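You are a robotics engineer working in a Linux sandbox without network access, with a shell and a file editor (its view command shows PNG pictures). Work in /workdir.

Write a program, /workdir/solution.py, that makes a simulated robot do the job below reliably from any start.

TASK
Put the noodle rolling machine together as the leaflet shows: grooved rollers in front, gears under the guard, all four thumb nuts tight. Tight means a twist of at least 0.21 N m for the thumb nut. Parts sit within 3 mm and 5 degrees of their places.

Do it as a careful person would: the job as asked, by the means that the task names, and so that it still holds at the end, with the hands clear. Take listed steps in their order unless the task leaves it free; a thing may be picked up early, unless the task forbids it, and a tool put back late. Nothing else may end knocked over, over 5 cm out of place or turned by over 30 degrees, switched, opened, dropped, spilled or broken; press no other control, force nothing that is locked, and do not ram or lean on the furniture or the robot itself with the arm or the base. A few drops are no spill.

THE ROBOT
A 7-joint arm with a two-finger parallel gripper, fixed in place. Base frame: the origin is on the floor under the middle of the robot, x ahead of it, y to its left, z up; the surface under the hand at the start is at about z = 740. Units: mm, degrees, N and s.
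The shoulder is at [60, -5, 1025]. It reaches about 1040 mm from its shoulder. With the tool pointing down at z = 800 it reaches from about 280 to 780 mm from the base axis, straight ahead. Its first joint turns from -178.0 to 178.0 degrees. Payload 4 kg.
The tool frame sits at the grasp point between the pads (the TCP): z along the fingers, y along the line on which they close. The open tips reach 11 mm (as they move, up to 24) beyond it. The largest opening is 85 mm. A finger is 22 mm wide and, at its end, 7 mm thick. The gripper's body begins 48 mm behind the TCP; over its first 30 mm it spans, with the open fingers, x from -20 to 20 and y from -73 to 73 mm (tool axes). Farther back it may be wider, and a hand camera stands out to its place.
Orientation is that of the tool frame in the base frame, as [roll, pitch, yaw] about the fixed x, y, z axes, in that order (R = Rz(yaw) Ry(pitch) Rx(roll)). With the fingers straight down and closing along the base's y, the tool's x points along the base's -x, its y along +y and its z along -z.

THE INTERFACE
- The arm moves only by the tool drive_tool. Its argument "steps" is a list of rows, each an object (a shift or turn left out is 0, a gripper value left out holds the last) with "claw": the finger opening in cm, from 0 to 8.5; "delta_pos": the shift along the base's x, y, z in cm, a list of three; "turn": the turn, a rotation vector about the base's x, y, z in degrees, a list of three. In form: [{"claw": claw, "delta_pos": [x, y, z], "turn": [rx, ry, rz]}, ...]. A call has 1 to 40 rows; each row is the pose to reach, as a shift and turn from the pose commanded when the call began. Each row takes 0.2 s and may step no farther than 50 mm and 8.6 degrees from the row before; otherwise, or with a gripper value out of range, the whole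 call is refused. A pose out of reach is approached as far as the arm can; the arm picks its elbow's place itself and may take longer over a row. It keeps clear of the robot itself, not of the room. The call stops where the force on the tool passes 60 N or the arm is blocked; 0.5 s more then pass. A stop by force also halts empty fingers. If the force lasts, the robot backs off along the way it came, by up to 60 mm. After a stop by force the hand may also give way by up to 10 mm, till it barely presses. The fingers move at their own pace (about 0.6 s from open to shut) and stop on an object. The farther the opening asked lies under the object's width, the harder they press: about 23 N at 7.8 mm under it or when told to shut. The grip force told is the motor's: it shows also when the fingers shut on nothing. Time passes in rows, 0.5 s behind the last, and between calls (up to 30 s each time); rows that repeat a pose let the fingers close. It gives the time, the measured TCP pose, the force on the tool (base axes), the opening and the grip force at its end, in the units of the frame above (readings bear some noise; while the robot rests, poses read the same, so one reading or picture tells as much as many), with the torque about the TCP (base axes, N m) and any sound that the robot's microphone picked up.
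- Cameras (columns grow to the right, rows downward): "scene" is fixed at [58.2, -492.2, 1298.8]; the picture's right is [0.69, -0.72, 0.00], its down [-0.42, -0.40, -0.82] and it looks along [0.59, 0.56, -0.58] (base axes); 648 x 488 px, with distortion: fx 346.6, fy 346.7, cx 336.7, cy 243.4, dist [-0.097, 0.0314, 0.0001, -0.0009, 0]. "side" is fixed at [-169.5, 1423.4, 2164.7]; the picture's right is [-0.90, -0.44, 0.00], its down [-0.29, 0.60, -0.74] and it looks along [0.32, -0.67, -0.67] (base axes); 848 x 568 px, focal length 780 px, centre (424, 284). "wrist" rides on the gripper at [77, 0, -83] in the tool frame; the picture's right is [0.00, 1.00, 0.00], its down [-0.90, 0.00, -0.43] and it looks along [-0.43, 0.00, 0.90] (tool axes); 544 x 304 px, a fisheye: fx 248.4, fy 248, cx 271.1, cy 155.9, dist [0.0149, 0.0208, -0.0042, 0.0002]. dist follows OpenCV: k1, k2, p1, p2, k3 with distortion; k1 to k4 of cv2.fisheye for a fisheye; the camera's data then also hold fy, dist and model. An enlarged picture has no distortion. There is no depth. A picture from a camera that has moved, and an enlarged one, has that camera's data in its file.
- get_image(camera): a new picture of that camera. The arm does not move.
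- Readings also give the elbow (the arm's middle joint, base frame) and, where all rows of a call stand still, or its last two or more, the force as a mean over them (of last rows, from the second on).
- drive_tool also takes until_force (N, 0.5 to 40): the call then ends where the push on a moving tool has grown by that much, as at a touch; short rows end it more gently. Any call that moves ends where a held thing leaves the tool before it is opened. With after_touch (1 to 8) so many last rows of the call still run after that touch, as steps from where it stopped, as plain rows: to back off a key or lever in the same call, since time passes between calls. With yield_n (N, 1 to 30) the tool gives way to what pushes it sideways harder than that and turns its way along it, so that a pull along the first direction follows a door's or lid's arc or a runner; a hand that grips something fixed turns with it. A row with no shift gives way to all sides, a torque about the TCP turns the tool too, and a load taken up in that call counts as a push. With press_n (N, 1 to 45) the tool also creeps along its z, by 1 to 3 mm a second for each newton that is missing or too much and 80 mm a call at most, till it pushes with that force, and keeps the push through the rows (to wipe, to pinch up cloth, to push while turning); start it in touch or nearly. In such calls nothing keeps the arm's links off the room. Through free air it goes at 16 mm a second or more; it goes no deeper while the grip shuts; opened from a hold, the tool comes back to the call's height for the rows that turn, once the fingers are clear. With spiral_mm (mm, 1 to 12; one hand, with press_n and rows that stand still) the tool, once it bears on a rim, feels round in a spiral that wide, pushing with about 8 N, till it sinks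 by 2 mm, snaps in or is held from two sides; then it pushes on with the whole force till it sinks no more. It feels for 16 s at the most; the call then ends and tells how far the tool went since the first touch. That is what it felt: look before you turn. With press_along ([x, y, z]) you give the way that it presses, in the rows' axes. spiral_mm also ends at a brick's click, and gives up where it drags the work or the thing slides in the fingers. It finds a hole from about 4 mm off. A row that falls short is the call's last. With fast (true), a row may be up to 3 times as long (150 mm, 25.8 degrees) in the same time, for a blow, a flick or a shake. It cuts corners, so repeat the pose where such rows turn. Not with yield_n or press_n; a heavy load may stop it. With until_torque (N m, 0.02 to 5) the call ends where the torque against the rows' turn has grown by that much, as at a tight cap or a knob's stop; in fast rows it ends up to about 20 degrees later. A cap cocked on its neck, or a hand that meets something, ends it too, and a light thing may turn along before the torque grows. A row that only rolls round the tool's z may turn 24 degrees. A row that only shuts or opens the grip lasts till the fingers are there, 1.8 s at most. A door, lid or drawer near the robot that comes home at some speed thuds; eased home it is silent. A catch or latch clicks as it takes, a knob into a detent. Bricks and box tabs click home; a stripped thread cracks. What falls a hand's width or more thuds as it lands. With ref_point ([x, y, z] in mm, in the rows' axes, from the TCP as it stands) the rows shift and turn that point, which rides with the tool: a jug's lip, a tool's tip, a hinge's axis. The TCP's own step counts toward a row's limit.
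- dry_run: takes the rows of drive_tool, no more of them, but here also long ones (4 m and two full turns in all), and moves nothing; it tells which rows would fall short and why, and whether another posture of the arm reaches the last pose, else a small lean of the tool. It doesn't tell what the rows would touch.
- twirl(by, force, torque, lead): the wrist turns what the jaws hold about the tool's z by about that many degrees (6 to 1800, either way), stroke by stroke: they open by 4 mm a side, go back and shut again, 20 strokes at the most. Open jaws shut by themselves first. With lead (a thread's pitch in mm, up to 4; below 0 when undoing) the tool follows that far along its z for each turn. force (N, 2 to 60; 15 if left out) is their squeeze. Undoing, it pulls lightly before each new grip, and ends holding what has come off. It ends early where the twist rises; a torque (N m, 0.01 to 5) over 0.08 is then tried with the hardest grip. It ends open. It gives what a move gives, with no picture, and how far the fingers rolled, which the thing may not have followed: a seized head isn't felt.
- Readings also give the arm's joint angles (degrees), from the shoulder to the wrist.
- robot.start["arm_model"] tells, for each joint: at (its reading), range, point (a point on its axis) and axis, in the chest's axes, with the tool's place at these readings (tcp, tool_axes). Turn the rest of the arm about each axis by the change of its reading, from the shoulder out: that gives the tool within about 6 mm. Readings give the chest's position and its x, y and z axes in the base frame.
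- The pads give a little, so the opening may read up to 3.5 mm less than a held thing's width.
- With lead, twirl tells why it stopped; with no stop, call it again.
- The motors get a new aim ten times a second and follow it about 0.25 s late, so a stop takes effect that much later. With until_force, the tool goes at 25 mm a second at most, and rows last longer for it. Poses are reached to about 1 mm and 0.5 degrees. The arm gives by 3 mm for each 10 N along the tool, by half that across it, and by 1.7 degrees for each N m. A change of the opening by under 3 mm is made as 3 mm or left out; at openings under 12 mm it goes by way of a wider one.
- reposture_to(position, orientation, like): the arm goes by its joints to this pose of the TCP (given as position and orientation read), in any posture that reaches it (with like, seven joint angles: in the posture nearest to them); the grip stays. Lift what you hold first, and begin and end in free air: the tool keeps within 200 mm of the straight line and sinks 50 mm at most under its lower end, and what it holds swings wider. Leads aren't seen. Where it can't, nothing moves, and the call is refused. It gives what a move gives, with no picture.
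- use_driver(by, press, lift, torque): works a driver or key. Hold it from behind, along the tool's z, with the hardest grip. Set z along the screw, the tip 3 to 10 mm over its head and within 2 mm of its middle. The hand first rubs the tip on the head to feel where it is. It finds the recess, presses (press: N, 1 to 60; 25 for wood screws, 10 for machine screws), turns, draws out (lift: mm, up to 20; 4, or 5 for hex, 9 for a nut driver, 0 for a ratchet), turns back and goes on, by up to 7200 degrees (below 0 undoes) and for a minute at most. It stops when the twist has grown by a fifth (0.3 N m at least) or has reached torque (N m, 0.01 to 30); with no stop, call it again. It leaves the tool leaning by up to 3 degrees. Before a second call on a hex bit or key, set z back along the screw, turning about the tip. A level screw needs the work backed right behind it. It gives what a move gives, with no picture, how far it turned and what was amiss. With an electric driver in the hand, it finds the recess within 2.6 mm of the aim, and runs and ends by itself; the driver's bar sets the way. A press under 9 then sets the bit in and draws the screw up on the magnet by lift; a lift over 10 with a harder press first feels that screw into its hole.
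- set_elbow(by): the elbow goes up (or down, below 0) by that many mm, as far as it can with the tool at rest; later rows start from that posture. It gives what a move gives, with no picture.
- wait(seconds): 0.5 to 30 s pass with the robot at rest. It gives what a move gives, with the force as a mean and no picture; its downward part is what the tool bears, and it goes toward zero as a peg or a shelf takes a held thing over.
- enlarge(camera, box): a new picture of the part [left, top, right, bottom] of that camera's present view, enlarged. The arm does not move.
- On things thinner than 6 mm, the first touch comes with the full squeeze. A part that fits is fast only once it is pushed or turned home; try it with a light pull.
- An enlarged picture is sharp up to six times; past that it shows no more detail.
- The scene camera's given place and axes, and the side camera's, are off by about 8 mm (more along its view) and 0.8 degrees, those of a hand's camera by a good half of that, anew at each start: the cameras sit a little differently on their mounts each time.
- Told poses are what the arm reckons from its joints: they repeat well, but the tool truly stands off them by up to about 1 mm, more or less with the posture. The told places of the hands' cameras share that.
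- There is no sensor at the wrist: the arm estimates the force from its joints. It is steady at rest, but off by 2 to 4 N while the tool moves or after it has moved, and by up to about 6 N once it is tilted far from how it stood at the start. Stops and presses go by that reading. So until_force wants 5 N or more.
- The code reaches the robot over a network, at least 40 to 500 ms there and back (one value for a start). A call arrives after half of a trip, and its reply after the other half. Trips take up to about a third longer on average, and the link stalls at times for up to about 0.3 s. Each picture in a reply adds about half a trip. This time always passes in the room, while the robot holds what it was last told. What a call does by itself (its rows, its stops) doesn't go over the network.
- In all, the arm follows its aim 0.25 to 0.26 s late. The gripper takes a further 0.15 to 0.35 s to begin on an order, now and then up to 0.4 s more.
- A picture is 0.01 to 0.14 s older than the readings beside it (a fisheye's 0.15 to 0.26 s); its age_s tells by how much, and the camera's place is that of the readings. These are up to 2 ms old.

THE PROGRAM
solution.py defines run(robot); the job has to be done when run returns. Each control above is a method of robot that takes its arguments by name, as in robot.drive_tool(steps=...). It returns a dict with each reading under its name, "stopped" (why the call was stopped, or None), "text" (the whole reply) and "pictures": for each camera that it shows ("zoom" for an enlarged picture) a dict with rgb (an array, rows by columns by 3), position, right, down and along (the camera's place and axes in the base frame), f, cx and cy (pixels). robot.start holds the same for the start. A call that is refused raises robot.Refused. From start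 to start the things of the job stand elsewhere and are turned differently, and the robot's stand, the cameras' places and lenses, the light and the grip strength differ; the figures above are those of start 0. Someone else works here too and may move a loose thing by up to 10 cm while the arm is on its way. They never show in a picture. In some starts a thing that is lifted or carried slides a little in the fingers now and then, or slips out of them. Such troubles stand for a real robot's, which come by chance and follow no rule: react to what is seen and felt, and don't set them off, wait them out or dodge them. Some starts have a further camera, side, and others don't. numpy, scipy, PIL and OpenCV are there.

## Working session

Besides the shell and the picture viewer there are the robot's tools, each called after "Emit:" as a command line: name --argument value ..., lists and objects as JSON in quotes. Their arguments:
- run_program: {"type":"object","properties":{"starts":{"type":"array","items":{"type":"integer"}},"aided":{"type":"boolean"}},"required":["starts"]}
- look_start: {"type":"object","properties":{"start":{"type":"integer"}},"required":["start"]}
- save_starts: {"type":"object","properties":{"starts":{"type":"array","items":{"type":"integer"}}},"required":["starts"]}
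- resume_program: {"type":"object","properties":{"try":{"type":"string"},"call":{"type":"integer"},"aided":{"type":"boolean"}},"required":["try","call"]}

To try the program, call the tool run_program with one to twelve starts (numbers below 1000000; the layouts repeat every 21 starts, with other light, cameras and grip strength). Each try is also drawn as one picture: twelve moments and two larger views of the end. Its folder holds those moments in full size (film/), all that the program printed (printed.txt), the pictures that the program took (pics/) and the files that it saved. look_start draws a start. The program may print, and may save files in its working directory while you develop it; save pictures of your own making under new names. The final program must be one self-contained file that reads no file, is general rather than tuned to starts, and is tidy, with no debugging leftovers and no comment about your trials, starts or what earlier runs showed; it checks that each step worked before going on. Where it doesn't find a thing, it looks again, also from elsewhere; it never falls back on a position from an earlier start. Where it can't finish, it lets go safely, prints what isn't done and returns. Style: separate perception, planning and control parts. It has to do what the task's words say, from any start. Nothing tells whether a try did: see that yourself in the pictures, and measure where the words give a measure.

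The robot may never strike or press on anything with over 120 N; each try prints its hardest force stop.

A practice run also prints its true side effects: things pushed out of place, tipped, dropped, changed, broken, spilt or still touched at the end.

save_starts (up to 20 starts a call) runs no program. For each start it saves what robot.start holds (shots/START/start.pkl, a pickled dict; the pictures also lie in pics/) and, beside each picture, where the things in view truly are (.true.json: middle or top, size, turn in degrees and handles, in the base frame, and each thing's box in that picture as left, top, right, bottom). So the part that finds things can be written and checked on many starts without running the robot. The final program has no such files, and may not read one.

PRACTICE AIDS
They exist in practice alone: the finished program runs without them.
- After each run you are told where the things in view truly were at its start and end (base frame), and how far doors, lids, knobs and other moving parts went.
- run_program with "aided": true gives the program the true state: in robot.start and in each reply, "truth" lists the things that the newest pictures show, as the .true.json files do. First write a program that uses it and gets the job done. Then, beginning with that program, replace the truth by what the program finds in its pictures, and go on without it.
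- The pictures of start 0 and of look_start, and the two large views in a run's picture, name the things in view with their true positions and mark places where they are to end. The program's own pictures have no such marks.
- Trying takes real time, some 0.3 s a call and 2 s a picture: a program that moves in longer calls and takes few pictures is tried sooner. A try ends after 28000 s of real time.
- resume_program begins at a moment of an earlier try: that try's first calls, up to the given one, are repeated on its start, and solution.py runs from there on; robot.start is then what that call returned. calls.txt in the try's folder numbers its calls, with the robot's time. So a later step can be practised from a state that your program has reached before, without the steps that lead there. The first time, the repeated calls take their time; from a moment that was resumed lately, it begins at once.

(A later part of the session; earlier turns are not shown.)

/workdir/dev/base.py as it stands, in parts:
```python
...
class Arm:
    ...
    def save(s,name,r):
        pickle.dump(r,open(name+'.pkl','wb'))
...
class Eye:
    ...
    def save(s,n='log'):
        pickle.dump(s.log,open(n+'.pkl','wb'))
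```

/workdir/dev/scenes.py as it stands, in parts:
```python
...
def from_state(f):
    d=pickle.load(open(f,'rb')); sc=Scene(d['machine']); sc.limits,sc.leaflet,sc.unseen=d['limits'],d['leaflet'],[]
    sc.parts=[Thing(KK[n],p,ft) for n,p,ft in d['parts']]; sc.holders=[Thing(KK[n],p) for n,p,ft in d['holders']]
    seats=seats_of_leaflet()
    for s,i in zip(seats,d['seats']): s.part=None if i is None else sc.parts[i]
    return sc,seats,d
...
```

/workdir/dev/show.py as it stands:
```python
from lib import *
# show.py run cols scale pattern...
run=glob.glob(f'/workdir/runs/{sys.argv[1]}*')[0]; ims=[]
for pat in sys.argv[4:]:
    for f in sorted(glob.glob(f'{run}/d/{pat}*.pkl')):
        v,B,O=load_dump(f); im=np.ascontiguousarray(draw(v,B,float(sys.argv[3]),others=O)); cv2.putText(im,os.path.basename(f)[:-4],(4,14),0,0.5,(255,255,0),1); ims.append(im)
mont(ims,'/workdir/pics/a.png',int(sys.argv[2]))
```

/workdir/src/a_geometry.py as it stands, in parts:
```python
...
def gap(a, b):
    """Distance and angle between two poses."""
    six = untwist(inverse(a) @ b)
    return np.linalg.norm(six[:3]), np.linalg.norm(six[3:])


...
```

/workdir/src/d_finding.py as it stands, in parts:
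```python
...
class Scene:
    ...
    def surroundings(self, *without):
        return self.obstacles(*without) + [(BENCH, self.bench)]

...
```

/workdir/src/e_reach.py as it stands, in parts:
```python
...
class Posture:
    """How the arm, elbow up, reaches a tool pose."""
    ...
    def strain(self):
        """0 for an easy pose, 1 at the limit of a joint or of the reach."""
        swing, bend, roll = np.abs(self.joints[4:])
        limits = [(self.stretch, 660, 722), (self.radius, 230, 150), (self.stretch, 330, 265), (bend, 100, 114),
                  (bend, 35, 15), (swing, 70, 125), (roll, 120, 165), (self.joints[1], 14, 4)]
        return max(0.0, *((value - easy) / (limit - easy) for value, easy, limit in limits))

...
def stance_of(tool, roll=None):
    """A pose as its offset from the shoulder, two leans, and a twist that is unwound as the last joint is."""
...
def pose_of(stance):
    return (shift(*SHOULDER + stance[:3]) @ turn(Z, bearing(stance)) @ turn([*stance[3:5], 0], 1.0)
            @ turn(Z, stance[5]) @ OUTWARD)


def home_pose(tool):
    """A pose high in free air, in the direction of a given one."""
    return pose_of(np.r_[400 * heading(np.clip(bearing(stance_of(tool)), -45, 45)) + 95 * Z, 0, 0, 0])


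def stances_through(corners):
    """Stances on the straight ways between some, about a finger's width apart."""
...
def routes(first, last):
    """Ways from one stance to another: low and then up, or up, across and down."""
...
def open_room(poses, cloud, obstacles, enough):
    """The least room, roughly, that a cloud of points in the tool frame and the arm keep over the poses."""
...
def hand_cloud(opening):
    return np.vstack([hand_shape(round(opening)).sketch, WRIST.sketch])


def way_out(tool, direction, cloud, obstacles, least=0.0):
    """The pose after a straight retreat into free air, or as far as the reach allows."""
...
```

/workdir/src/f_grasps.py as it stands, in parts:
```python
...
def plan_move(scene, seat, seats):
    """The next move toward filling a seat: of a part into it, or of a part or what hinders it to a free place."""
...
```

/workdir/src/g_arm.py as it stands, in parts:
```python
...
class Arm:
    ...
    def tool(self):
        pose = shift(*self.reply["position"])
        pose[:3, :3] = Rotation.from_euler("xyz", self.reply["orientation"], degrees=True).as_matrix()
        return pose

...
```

View /workdir/pics/a.png

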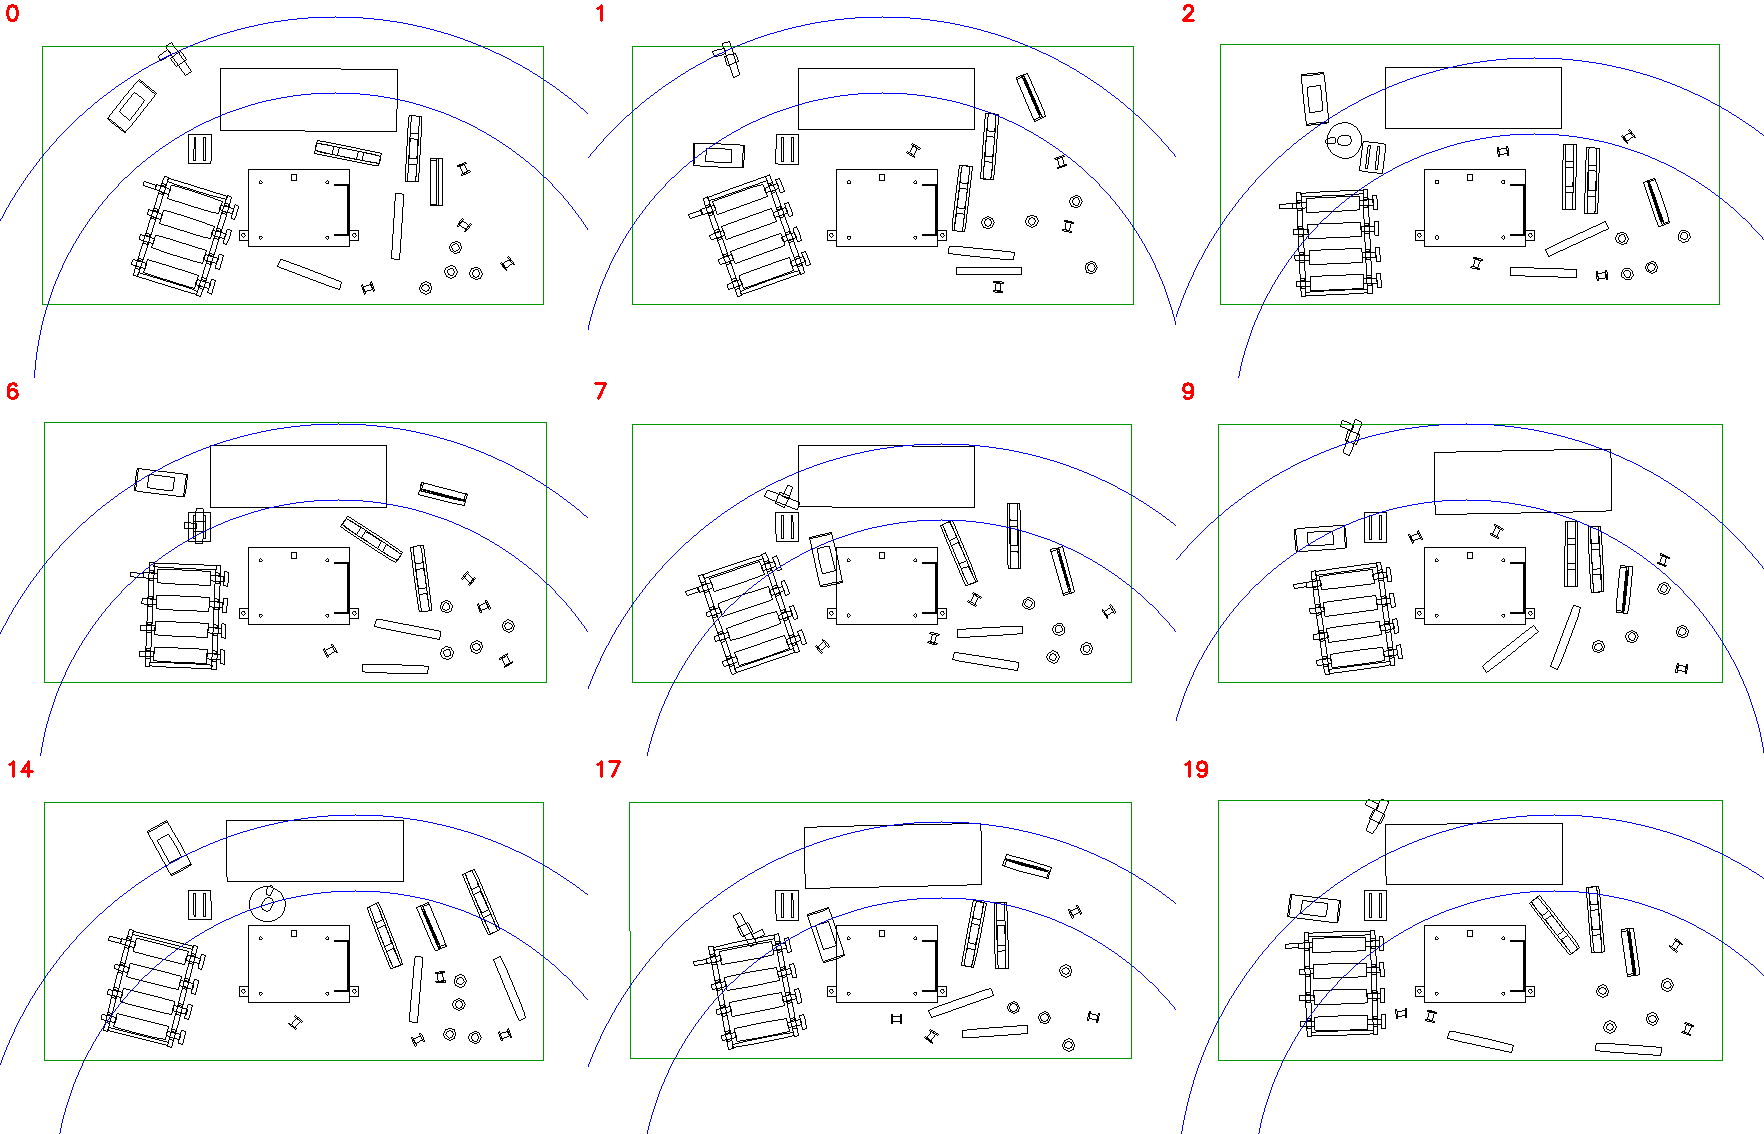

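```bash
cd /workdir/dev && export OMP_NUM_THREADS=1 && ls ../runs/024_start8/s ../runs/024_start2/s ../runs/024_start6/s ../runs/024_start10/s | tr '\n' ' '; cat > t3.py <<'E'
from scenes import *
f=sorted(glob.glob('/workdir/runs/024_start8/s/*.pkl'),key=lambda f:int(os.path.basename(f)[:-4]))[-1]
sc,seats,d=from_state(f); seat=next(s for s in seats if s.part is None); print(seat.name)
m=plan_move(sc,seat,seats); tool=m.part.pose@m.grasp.tool
print(m.part.middle,tool,Posture(tool).stretch,Posture(tool).strain())
cl=hand_cloud(m.opening); S=sc.surroundings()
g=way_out(tool,-tool[:3,2],cl,S,80); print(gap(g,tool),Posture(g).stretch,Posture(g).joints,open_room([g],cl,S,30))
h=home_pose(g)
for c in list(routes(stance_of(h),stance_of(g)))[::9]:
    P=[pose_of(s) for s in stances_through(c)]; print(len(P),max(Posture(p).stretch for p in P),open_room(P,cl,S,30))
E
python t3.py; grep -n "" ../runs/024_start2/q.txt | tail -12 | cut -c1-200
```

```text
../runs/024_start10/s: 107.pkl 127.pkl 144.pkl 163.pkl 185.pkl 203.pkl 224.pkl 243.pkl 259.pkl 275.pkl 329.pkl 384.pkl 42.pkl 440.pkl 496.pkl 63.pkl 84.pkl  ../runs/024_start2/s: 120.pkl 137.pkl 152.pkl 170.pkl 189.pkl 208.pkl 229.pkl 249.pkl 271.pkl 325.pkl 376.pkl 41.pkl 430.pkl 486.pkl 62.pkl 81.pkl 98.pkl  ../runs/024_start6/s: 110.pkl 126.pkl 142.pkl 161.pkl 181.pkl 197.pkl 217.pkl 238.pkl 282.pkl 305.pkl 388.pkl 44.pkl 445.pkl 496.pkl 549.pkl 582.pkl 67.pkl 90.pkl  ../runs/024_start8/s: 101.pkl 122.pkl 142.pkl 158.pkl 178.pkl 195.pkl 216.pkl 41.pkl 65.pkl 83.pkl rear right block
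[655.42 391.84 750.99] [[  0.87  -0.49  -0.   655.42]
 [ -0.49  -0.87   0.   391.84]
 [ -0.     0.    -1.   774.89]
 [  0.     0.     0.     1.  ]] 715.2720890025639 0.8914853064929664
(np.float64(59.999999999999886), np.float64(0.0)) 722.7350635584307 [ 33.35  71.38   0.    21.36  -0.    87.27 -62.56] 30.0
21 722.7350635583464 30.0
26 722.7350635583464 30.0
28 800.5942728769907 30.0
32 800.5942728769907 30.0
27 765.5986643091153 30.0
32 728.2922753336588 30.0
33 840.0423736897461 30.0
43 840.0423736897461 30.0
35 728.2922753336588 30.0
46 903.0842648179313 30.0
46 903.0842648179313 30.0
52 954.2961747762636 30.0
51 750.068805100807 30.0
58 973.3556976333801 30.0
68 1016.3617412133993 30.0
389:485 drive_tool t=1181.3 [664.8, 72.2, 948.9] [180.0, 0.0, 103.0] q=[-11.8, 53.9, -50.9, 54.3, 38.9, 85.9, 75.7] el=[387.9, -77.0, 1277.0] F=[0.0, 0.6, -1.9] w=40.5 
390:487 drive_tool t=1183.5 [664.7, 72.1, 948.7] [180.0, 0.0, 103.0] q=[-11.8, 53.9, -50.9, 54.3, 38.9, 85.9, 75.7] el=[387.9, -77.0, 1277.0] F=[0.1, 0.6, -1.9] w=67.7 
391:488 drive_tool t=1188.5 [771.2, 509.5, 842.5] [179.6, -60.0, 5.8] q=[53.1, 70.0, 14.8, 54.0, 69.2, 28.6, -103.2] el=[302.1, 313.1, 1167.1] F=[-2.9, 0.9, -3.0] w=67.7 
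392:490 drive_tool t=1190.5 [811.5, 511.2, 820.4] [-179.6, -59.8, 4.5] q=[48.1, 76.6, 10.1, 41.2, 64.8, 31.3, -93.6] el=[338.1, 301.1, 1121.1] F=[-2.8, -0.6, -2.1] w=67.7 
393:491 drive_tool t=1193.0 [849.4, 516.4, 797.3] [-179.5, -59.7, 4.5] q=[43.8, 86.3, 3.6, 21.8, 59.3, 36.0, -79.1] el=[367.1, 287.0, 1052.0] F=[-2.1, 0.8, -2.1] w=67.7 
394:492 drive_tool t=1195.1 [849.2, 516.4, 798.3] [-179.5, -59.7, 4.5] q=[43.8, 86.1, 3.6, 22.0, 59.3, 35.9, -79.1] el=[367.0, 286.9, 1052.9] F=[-2.8, 0.8, -2.7] w=52.9 
395:493 drive_tool t=1196.5 [849.5, 516.8, 828.1] [-179.4, -60.0, 4.4] q=[43.8, 83.0, 3.4, 24.0, 58.7, 36.4, -78.0] el=[365.0, 284.9, 1075.0] F=[-2.4, 0.3, -3.4] w=52.9 
396:494 drive_tool t=1205.3 [559.5, -143.7, 828.3] [179.7, -60.0, 60.4] q=[-28.1, 61.1, 30.4, 90.6, 102.5, -92.6, -24.9] el=[384.1, -179.9, 1224.9] F=[-1.9, 0.6, -4.2] w=52.9 
397:495 set_elbow t=1206.6 [559.6, -143.7, 828.5] [179.6, -60.0, 60.4] q=[-35.5, 58.6, 17.3, 90.3, 109.5, -83.6, -27.5] el=[350.1, -213.9, 1242.0] F=[-1.0, 0.2, -2.9] w=52.9 
398:496 drive_tool t=1210.4 [444.0, -110.2, 1121.0] [-179.9, -0.2, -15.9] q=[37.9, 28.0, 89.2, 81.3, 151.6, -97.2, -148.6] el=[227.2, 115.0, 1392.9] F=[-0.4, 0.4, -2.6] w=52.9 
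399:498 drive_tool t=1216.4 [735.8, 441.2, 960.2] [-180.0, -59.4, 5.0] q=[78.0, 82.9, 98.3, 75.0, 90.8, -40.4, -175.4] el=[159.9, 406.1, 1070.8] F=[-3.2, 0.9, -3.3] w=52.9 
400:499 drive_tool t=1220.8 [394.8, 218.7, 1120.6] [179.9, -0.2, 33.0] q=[85.6, 38.9, 104.4, 81.3, 140.7, -105.6, -136.8] el=[94.0, 267.1, 1348.0] F=[-1.7, 0.7, -2.8] w=52.9 
```

```bash
cd /workdir/dev && export OMP_NUM_THREADS=1 && ls ../runs/024_start11/d | tail -7; python sumlog.py 024_start11 | tail -3; tail -22 ../runs/024_start11/log.txt | cut -c1-220; python show.py 024_start11 3 0.9 $(ls ../runs/024_start11/d | tail -5 | sed 's/.pkl//')
```

```text
080_518_hold.pkl
081_519_machine.pkl
082_529_inspect.pkl
083_532_see.pkl
084_538_hold.pkl
085_539_machine.pkl
086_563_inspect.pkl
488 feed table (459,-340) w53 l0: s0.80/1.4 c52.8 h0.98/1.7 p0.1 i0.57/0.9[-0.8, -0.1, -0.3, 0.0, -0.0, -0.2]
508 gear guard (628,-245) w19 l0: s0.90/0.7 c18.7 h1.05/0.3 p6.0 felt p-0.1 i0.97/1.8
529 hand wheel (710,147) w16 l12: s0.71/1.1 c16.1 h0.85/1.5 p0.2 home16.1 p0.8 i0.80/2.4[-2.4, 0.2, -0.1, -0.0, -0.0, -0.0] <563 ALL DONE>
[512]   see gear guard 0.90 [ 0.71  0.08 -0.07 -0.05  0.04 -0.07]
[514]   at grasp [-0.42 -0.14  0.62 -0.13  0.14 -0.24] None
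[515]   closed 18.7 25.6 [-0.42 -0.04  0.32 -0.23  0.14 -0.24] [ 0.3 -1.4  1.2]
[518]   hold 1.05 [-0.06  0.21 -0.21  0.43 -0.23  0.27] width 18.7 F [-0.4 -2.3 -1.2]
[519]   machine [ 0.03  0.15  0.33  0.    0.   -0.09]
[521]   aimed [-0.04 -0.03  0.33  0.01 -0.09 -0.13]
[523]     push left 6.0 off [ 0.31 -1.02 -5.97] F [-0.4 -1.5  0.6] row 18: force
[524]     felt ['the tool went since the first touch: [0.5, 0.2, -6.0]', 'row 3: it sank and bears again, or is held from two sides; the commanded pose is now the measured one']
[525]     push left -0.1 off [ 1.6  -0.33  0.1 ] F [-0.1 -1.7  2.9] None
[529]   inspect 0.97 [-1.33  1.15  0.03 -0.    0.02  0.09]
[529] hand wheel <- hand wheel [710.   147.17 780.61] seat w 16 30 lean 12 t 1252.2
[532]   see hand wheel 0.71 [ 0.33 -0.97 -0.44 -1.05  0.6   0.51]
[534]   at grasp [ 0.32  0.28  0.49 -0.04  0.09 -0.11] None
[535]   closed 16.1 25.9 [ 0.33  0.37  0.29 -0.04  0.09 -0.11] [-0.3 -1.   1. ]
[538]   hold 0.85 [ 0.34 -0.18 -1.48  0.24 -0.62  0.96] width 16.1 F [ 0.1 -1.4 -1.1]
[539]   machine [-0.55  1.5   0.09  0.01  0.    0.1 ]
[547]   aimed [ 0.19  0.18  0.53 -0.16  0.15  0.06]
[548]     push left 0.2 off [-0.32 -0.22 -1.27] F [ 1.1 -0.3  1.9] None
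[559]   home 16.1 [ 0.21  0.51  0.28  0.   -0.1   0.04] [ 0.  -0.1  0.6]
[560]     push left 0.8 off [ 0.12 -0.79  0.48] F [ 0.8 -0.6  0.4] None
[563]   inspect 0.80 [-2.39  0.21 -0.05 -0.   -0.   -0.02]
[563] ALL DONE
```

View /workdir/pics/a.png

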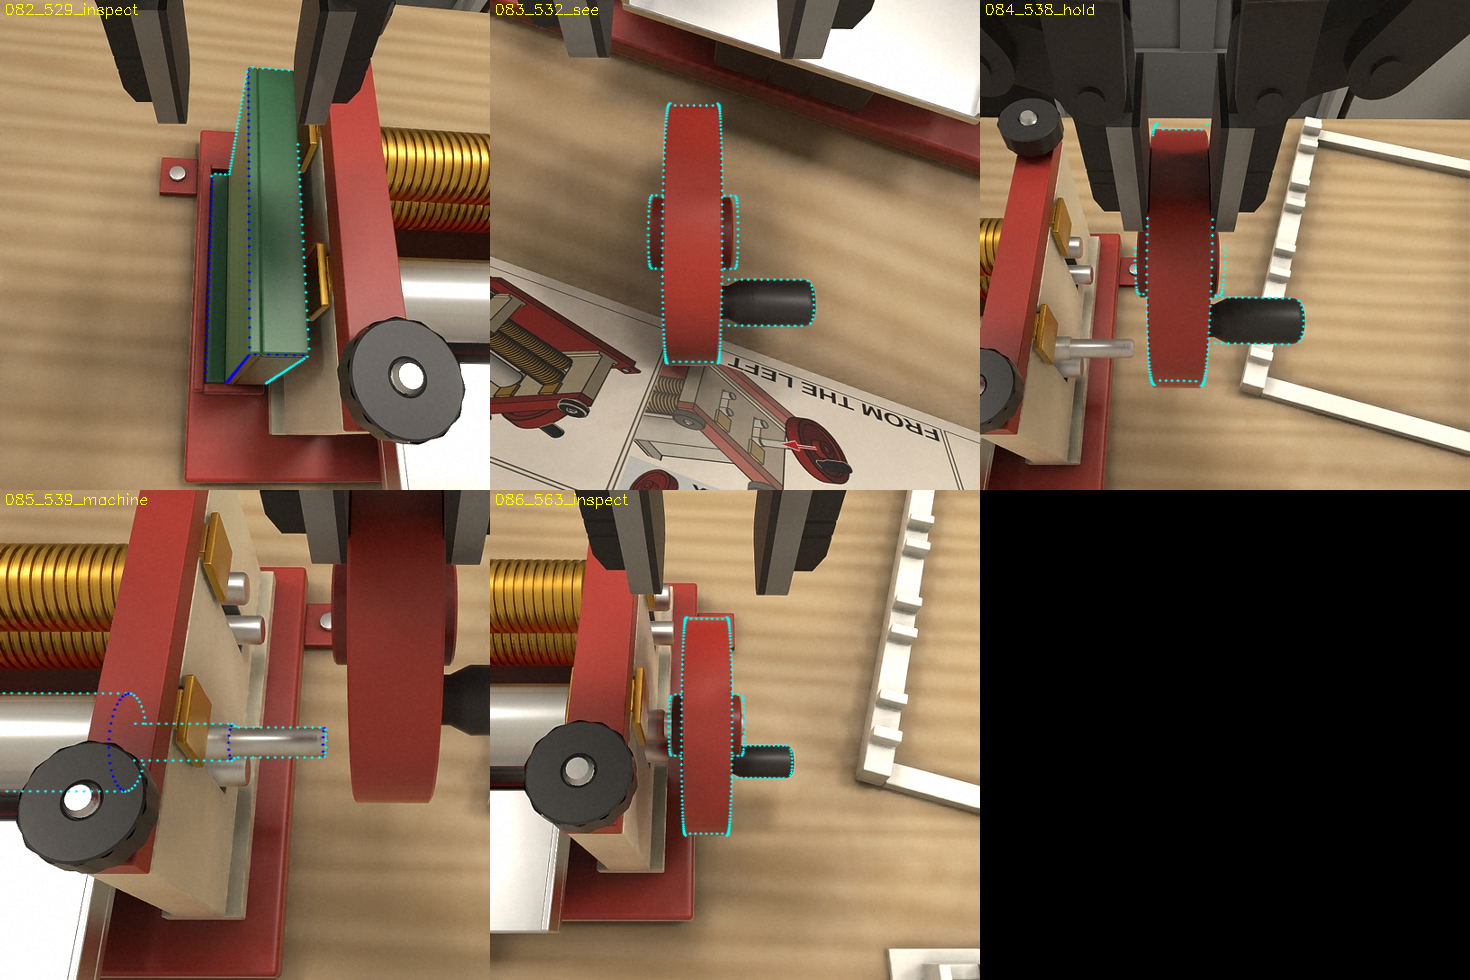

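```bash
cd /workdir/dev && export OMP_NUM_THREADS=1 && python sumlog.py odd 024_start4 | cut -c1-420 | head -8; grep -n -B3 -A3 "slipped" ../runs/024_start4/log.txt | cut -c1-160 | tail -8; ls ../runs/024_start4/film ../runs/024_start7/film | tr '\n' ' '; python - <<'E'
from PIL import Image
a=Image.open('/workdir/runs/024_start4/film.png').crop((0,600,1280,1000)); b=Image.open('/workdir/runs/024_start7/film.png').crop((0,600,1280,1000))
c=Image.new('RGB',(1280,800)); c.paste(a,(0,0)); c.paste(b,(0,400)); c.save('/workdir/pics/a.png')
E
```

```text
== 024_start4
43 left frame (620,341) w18 l0: s0.85/0.1 c17.9 h0.92/0.7 p95.4 felt p-0.6 i0.95/0.4
63 right frame (540,345) w18 l0: s0.82/0.3 c17.9 h0.88/0.2 p97.5 felt p0.1 i0.95/0.4
84 lower front roller (66,643) w32 l0: s0.78/0.8 c31.7 h0.93/2.2[0.1, -0.0, 2.2, -0.1, -0.3, 0.1] p0.8 i0.89/0.3
102 lower rear roller (108,686) w32 l0: s0.77/2.8[-0.5, 2.8, -0.0, 0.0, -0.1, -1.5] c31.7 h0.86/0.7 p1.0 i0.92/0.3
121 upper front roller (23,598) w32 l0: s0.78/1.0 c31.7 <129 SETBACK the grooved roller slipped out of the fingers> <135 found [('grooved roller', ([ 22, 598, 763]), 0)]> <135 review [ 24 598 813] missing []>
178 front left block (626,272) w25 l0: s0.93/0.8 c25.3 h1.07/2.4[0.5, 0.3, 2.3, 0.4, -0.1, 0.5] p-2.6 i0.96/0.9
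236 rear right block BENCH hand wheel (419,611) w16 l3: s0.73/1.6 c16.0 h0.78/1.6 p-2.5
--
164-[376]   at grasp [-0.26  0.26 -0.29 -0.39 -0.1  -0.01] None
165-[377]   closed 28.5 23.3 [-0.36  0.26 -0.19 -0.29 -0.1  -0.01] [ 0.2  1.3 -0.8]
166-[379]    SOUND ['heard: thud']
167:[379] SETBACK the thumb nut slipped out of the fingers
168-[385]   found [('thumb nut', array([494.71, 376.15, 747.64]), 0)]
169-[385]   review [474.32 407.64 913.24] missing [('thumb nut', 1)]
170-[385] rear left nut <- thumb nut [494.71 376.15 747.64] seat w 29 43 lean 0 t 822.2
../runs/024_start4/film: 00_0s.png 01_35s.png 02_106s.png 03_158s.png 04_241s.png 05_338s.png 06_469s.png 07_642s.png 08_879s.png 09_1036s.png 10_1220s.png 11_1406s.png  ../runs/024_start7/film: 00_0s.png 01_36s.png 02_121s.png 03_176s.png 04_251s.png 05_390s.png 06_541s.png 07_833s.png 08_982s.png 09_1154s.png 10_1441s.png 11_1620s.png 
```

View /workdir/pics/a.png

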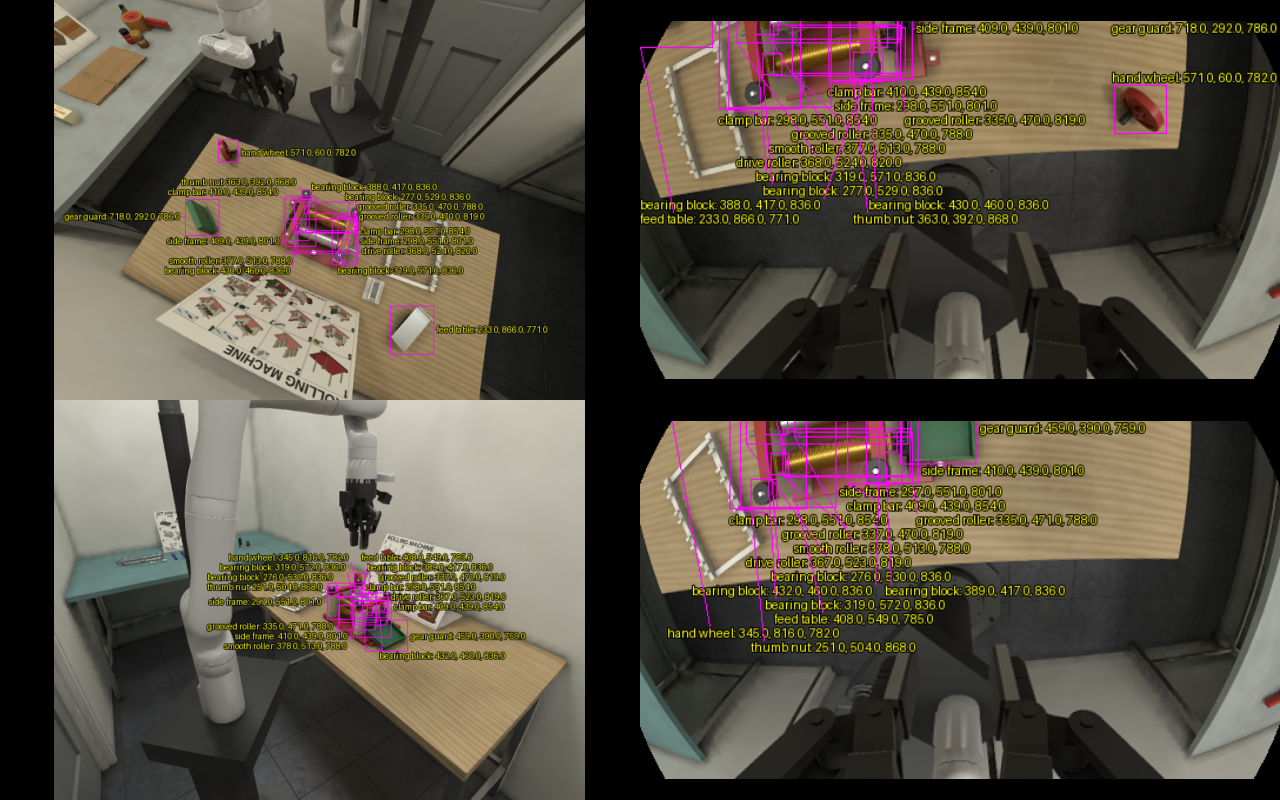

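```bash
cd /workdir/dev && python sumlog.py 024_start4 | cut -c1-330 | sed -n '12,22p'; grep -E "^37[3-9] " ../runs/024_start4/q.txt | cut -c1-230; grep -h -o "SETBACK.*slipped.*" ../runs/02[34]*/log.txt | wc -l; grep -h "left the tool" ../runs/02[34]*/q.txt | cut -c1-62,170-260
```

```text
216 front right block (350,223) w25 l0: s0.96/1.4 c25.3 h1.03/0.1 p-2.6 i0.96/0.7
236 rear right block BENCH hand wheel (419,611) w16 l3: s0.73/1.6 c16.0 h0.78/1.6 p-2.5
252 rear right block (461,571) w25 l0: s0.95/0.4 c25.3 h1.05/1.4 p-2.4 i0.95/0.6
270 left bar (451,262) w18 l0: s0.90/0.7 c17.9 h1.03/0.3 p0.8 i0.87/0.6
286 right bar (390,247) w18 l0: s0.96/0.3 c17.9 h0.99/0.6 p1.3 i0.89/0.4
302 front left nut (613,173) w29 l0: s0.96/0.2 c28.8 h0.97/0.3 p8.4 felt p-0.4 k-11 k12 k8 i0.84/0.3
356 rear left nut (558,233) w29 l0: s0.95/0.2 c28.8 <364 SOUND ['heard: thud']> <364 SETBACK the thumb nut slipped out of the fingers> <370 review [512 311 913] missing [('thumb nut', 1)]>
370 rear left nut (676,111) w29 l0: s0.93/0.6 c28.5 <379 SOUND ['heard: thud']> <379 SETBACK the thumb nut slipped out of the fingers> <385 found [('thumb nut', ([494, 376, 747]), 0)]> <385 review [474 407 913] missing [('thumb nut', 1)]>
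385 rear left nut (495,376) w29 l0: s0.93/0.8 c28.8 h1.06/0.1 p0.1 k-6 k-5 k-6 i0.82/0.3
437 front right nut (483,167) w29 l0: s0.93/0.4 c28.5 h1.02/0.6 p0.2 k3 k1 k2 i0.91/0.8 <491 review [674 407 913] missing [('thumb nut', 1)]> <496 review [474 607 913] missing [('thumb nut', 1)]> <500 found [('thumb nut', ([278, 255, 755]), 1)]> <500 review [274 407 913] missing []>
500 rear right nut BENCH thumb nut (278,255) w29 l21: s0.00/2.9[0.2, 0.0, -2.9, 0.0, -0.6, -0.0] <504 SETBACK the thumb nut isn't where it was> <509 found [('thumb nut', ([280, 248, 755]), 1)]> <509 review [278 255 755] missing []>
373 set_elbow t=801.1 [676.8, 110.6, 847.0] [179.8, 0.0, -82.7] q=[16.7, 53.5, 15.5, 59.7, -13.4, 68.5, -85.1] el=[386.1, 92.1, 1274.0] F=[0.4, 1.1, 0.1] w=43.5 
375 drive_tool t=802.8 [676.9, 110.2, 811.5] [179.6, 0.1, -86.4] q=[16.9, 56.0, 15.9, 61.5, -14.7, 64.7, -87.8] el=[395.8, 96.2, 1258.8] F=[-0.8, 0.4, 0.9] w=43.5 
376 drive_tool t=805.4 [676.5, 110.3, 767.2] [179.6, 0.1, -86.4] q=[16.8, 59.3, 15.4, 63.1, -15.4, 59.8, -87.2] el=[408.9, 99.0, 1238.1] F=[0.2, 1.3, -0.8] w=43.5 
377 drive_tool t=806.9 [676.5, 110.4, 767.1] [179.7, 0.1, -86.4] q=[16.8, 59.3, 15.4, 63.2, -15.4, 59.7, -87.2] el=[409.0, 100.1, 1238.0] F=[0.2, 1.3, -0.8] w=28.5 
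378 drive_tool t=808.2 [676.2, 109.5, 797.0] [179.7, 0.1, -86.4] q=[16.9, 57.0, 15.8, 62.2, -15.0, 62.9, -87.5] el=[400.0, 98.0, 1253.0] F=[0.8, -0.1, 0.1] w=28.5 
379 drive_tool t=812.8 [474.0, 407.6, 932.7] [179.9, 0.1, 13.6] q=[41.5, 42.4, -6.1, 65.3, 4.4, 72.7, -33.8] el=[275.9, 183.0, 1335.9] F=[-0.3, 0.2, -0.5] w=0.0 stopped in row 19: the held thing left the tool; the commanded pose i
9
329 drive_tool t=751.9 [442.8, 203.1, 886.3] [-178.3, -0.2, 63in row 6: the held thing left the tool; the commanded pose is now the measured one
325 drive_tool t=721.9 [497.5, 205.9, 887.6] [-178.0, -1.3, 84ped in row 4: the held thing left the tool; the commanded pose is now the measured one
196 drive_tool t=465.6 [485.8, -89.5, 817.3] [179.9, -0.5, -48ped in row 4: the held thing left the tool; the commanded pose is now the measured one
205 drive_tool t=487.3 [358.6, -593.2, 923.4] [180.0, -15.3, -ped in row 6: the held thing left the tool; the commanded pose is now the measured one
152 drive_tool t=329.3 [508.0, 322.5, 894.9] [-180.0, 0.1, 72. in row 4: the held thing left the tool; the commanded pose is now the measured one
220 drive_tool t=461.9 [372.0, -408.3, 800.5] [-179.9, -0.1, 3ped in row 4: the held thing left the tool; the commanded pose is now the measured one
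439 drive_tool t=977.3 [393.2, -127.7, 826.5] [179.4, 0.1, -4.topped in row 14: the held thing left the tool; the commanded pose is now the measured one
129 drive_tool t=290.8 [24.7, 597.7, 828.9] [179.8, -0.3, 136.in row 5: the held thing left the tool; the commanded pose is now the measured one
364 drive_tool t=781.8 [512.1, 312.0, 932.3] [179.8, -0.2, -53d in row 11: the held thing left the tool; the commanded pose is now the measured one
379 drive_tool t=812.8 [474.0, 407.6, 932.7] [179.9, 0.1, 13.6in row 19: the held thing left the tool; the commanded pose is now the measured one
246 drive_tool t=496.2 [235.1, -405.5, 809.9] [-179.9, 0.1, 34ped in row 4: the held thing left the tool; the commanded pose is now the measured one
```

```bash
cd /workdir/dev && export OMP_NUM_THREADS=1 && ls ../runs/024_start4/d | grep -E "_370_|_385_" | tr '\n' ' '; python show.py 024_start4 2 0.9 '*_370_review' '*_385_review'; cat ../runs/024_start4/printed.txt | tail -5; tail -3 ../runs/024_start4/calls.txt
```

```text
067_370_review.pkl 068_370_review.pkl 070_385_review.pkl 071_385_review.pkl Trying again: the thumb nut isn't where it was.
Trying again: the thumb nut isn't where it was.
Trying again: the thumb nut isn't where it was.
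Trying again: the thumb nut isn't where it was.
END rear right nut Impasse("the rear right nut couldn't be fitted")
599 1398.8 s drive_tool
600 1400.0 s drive_tool
601 1406.0 s drive_tool
```

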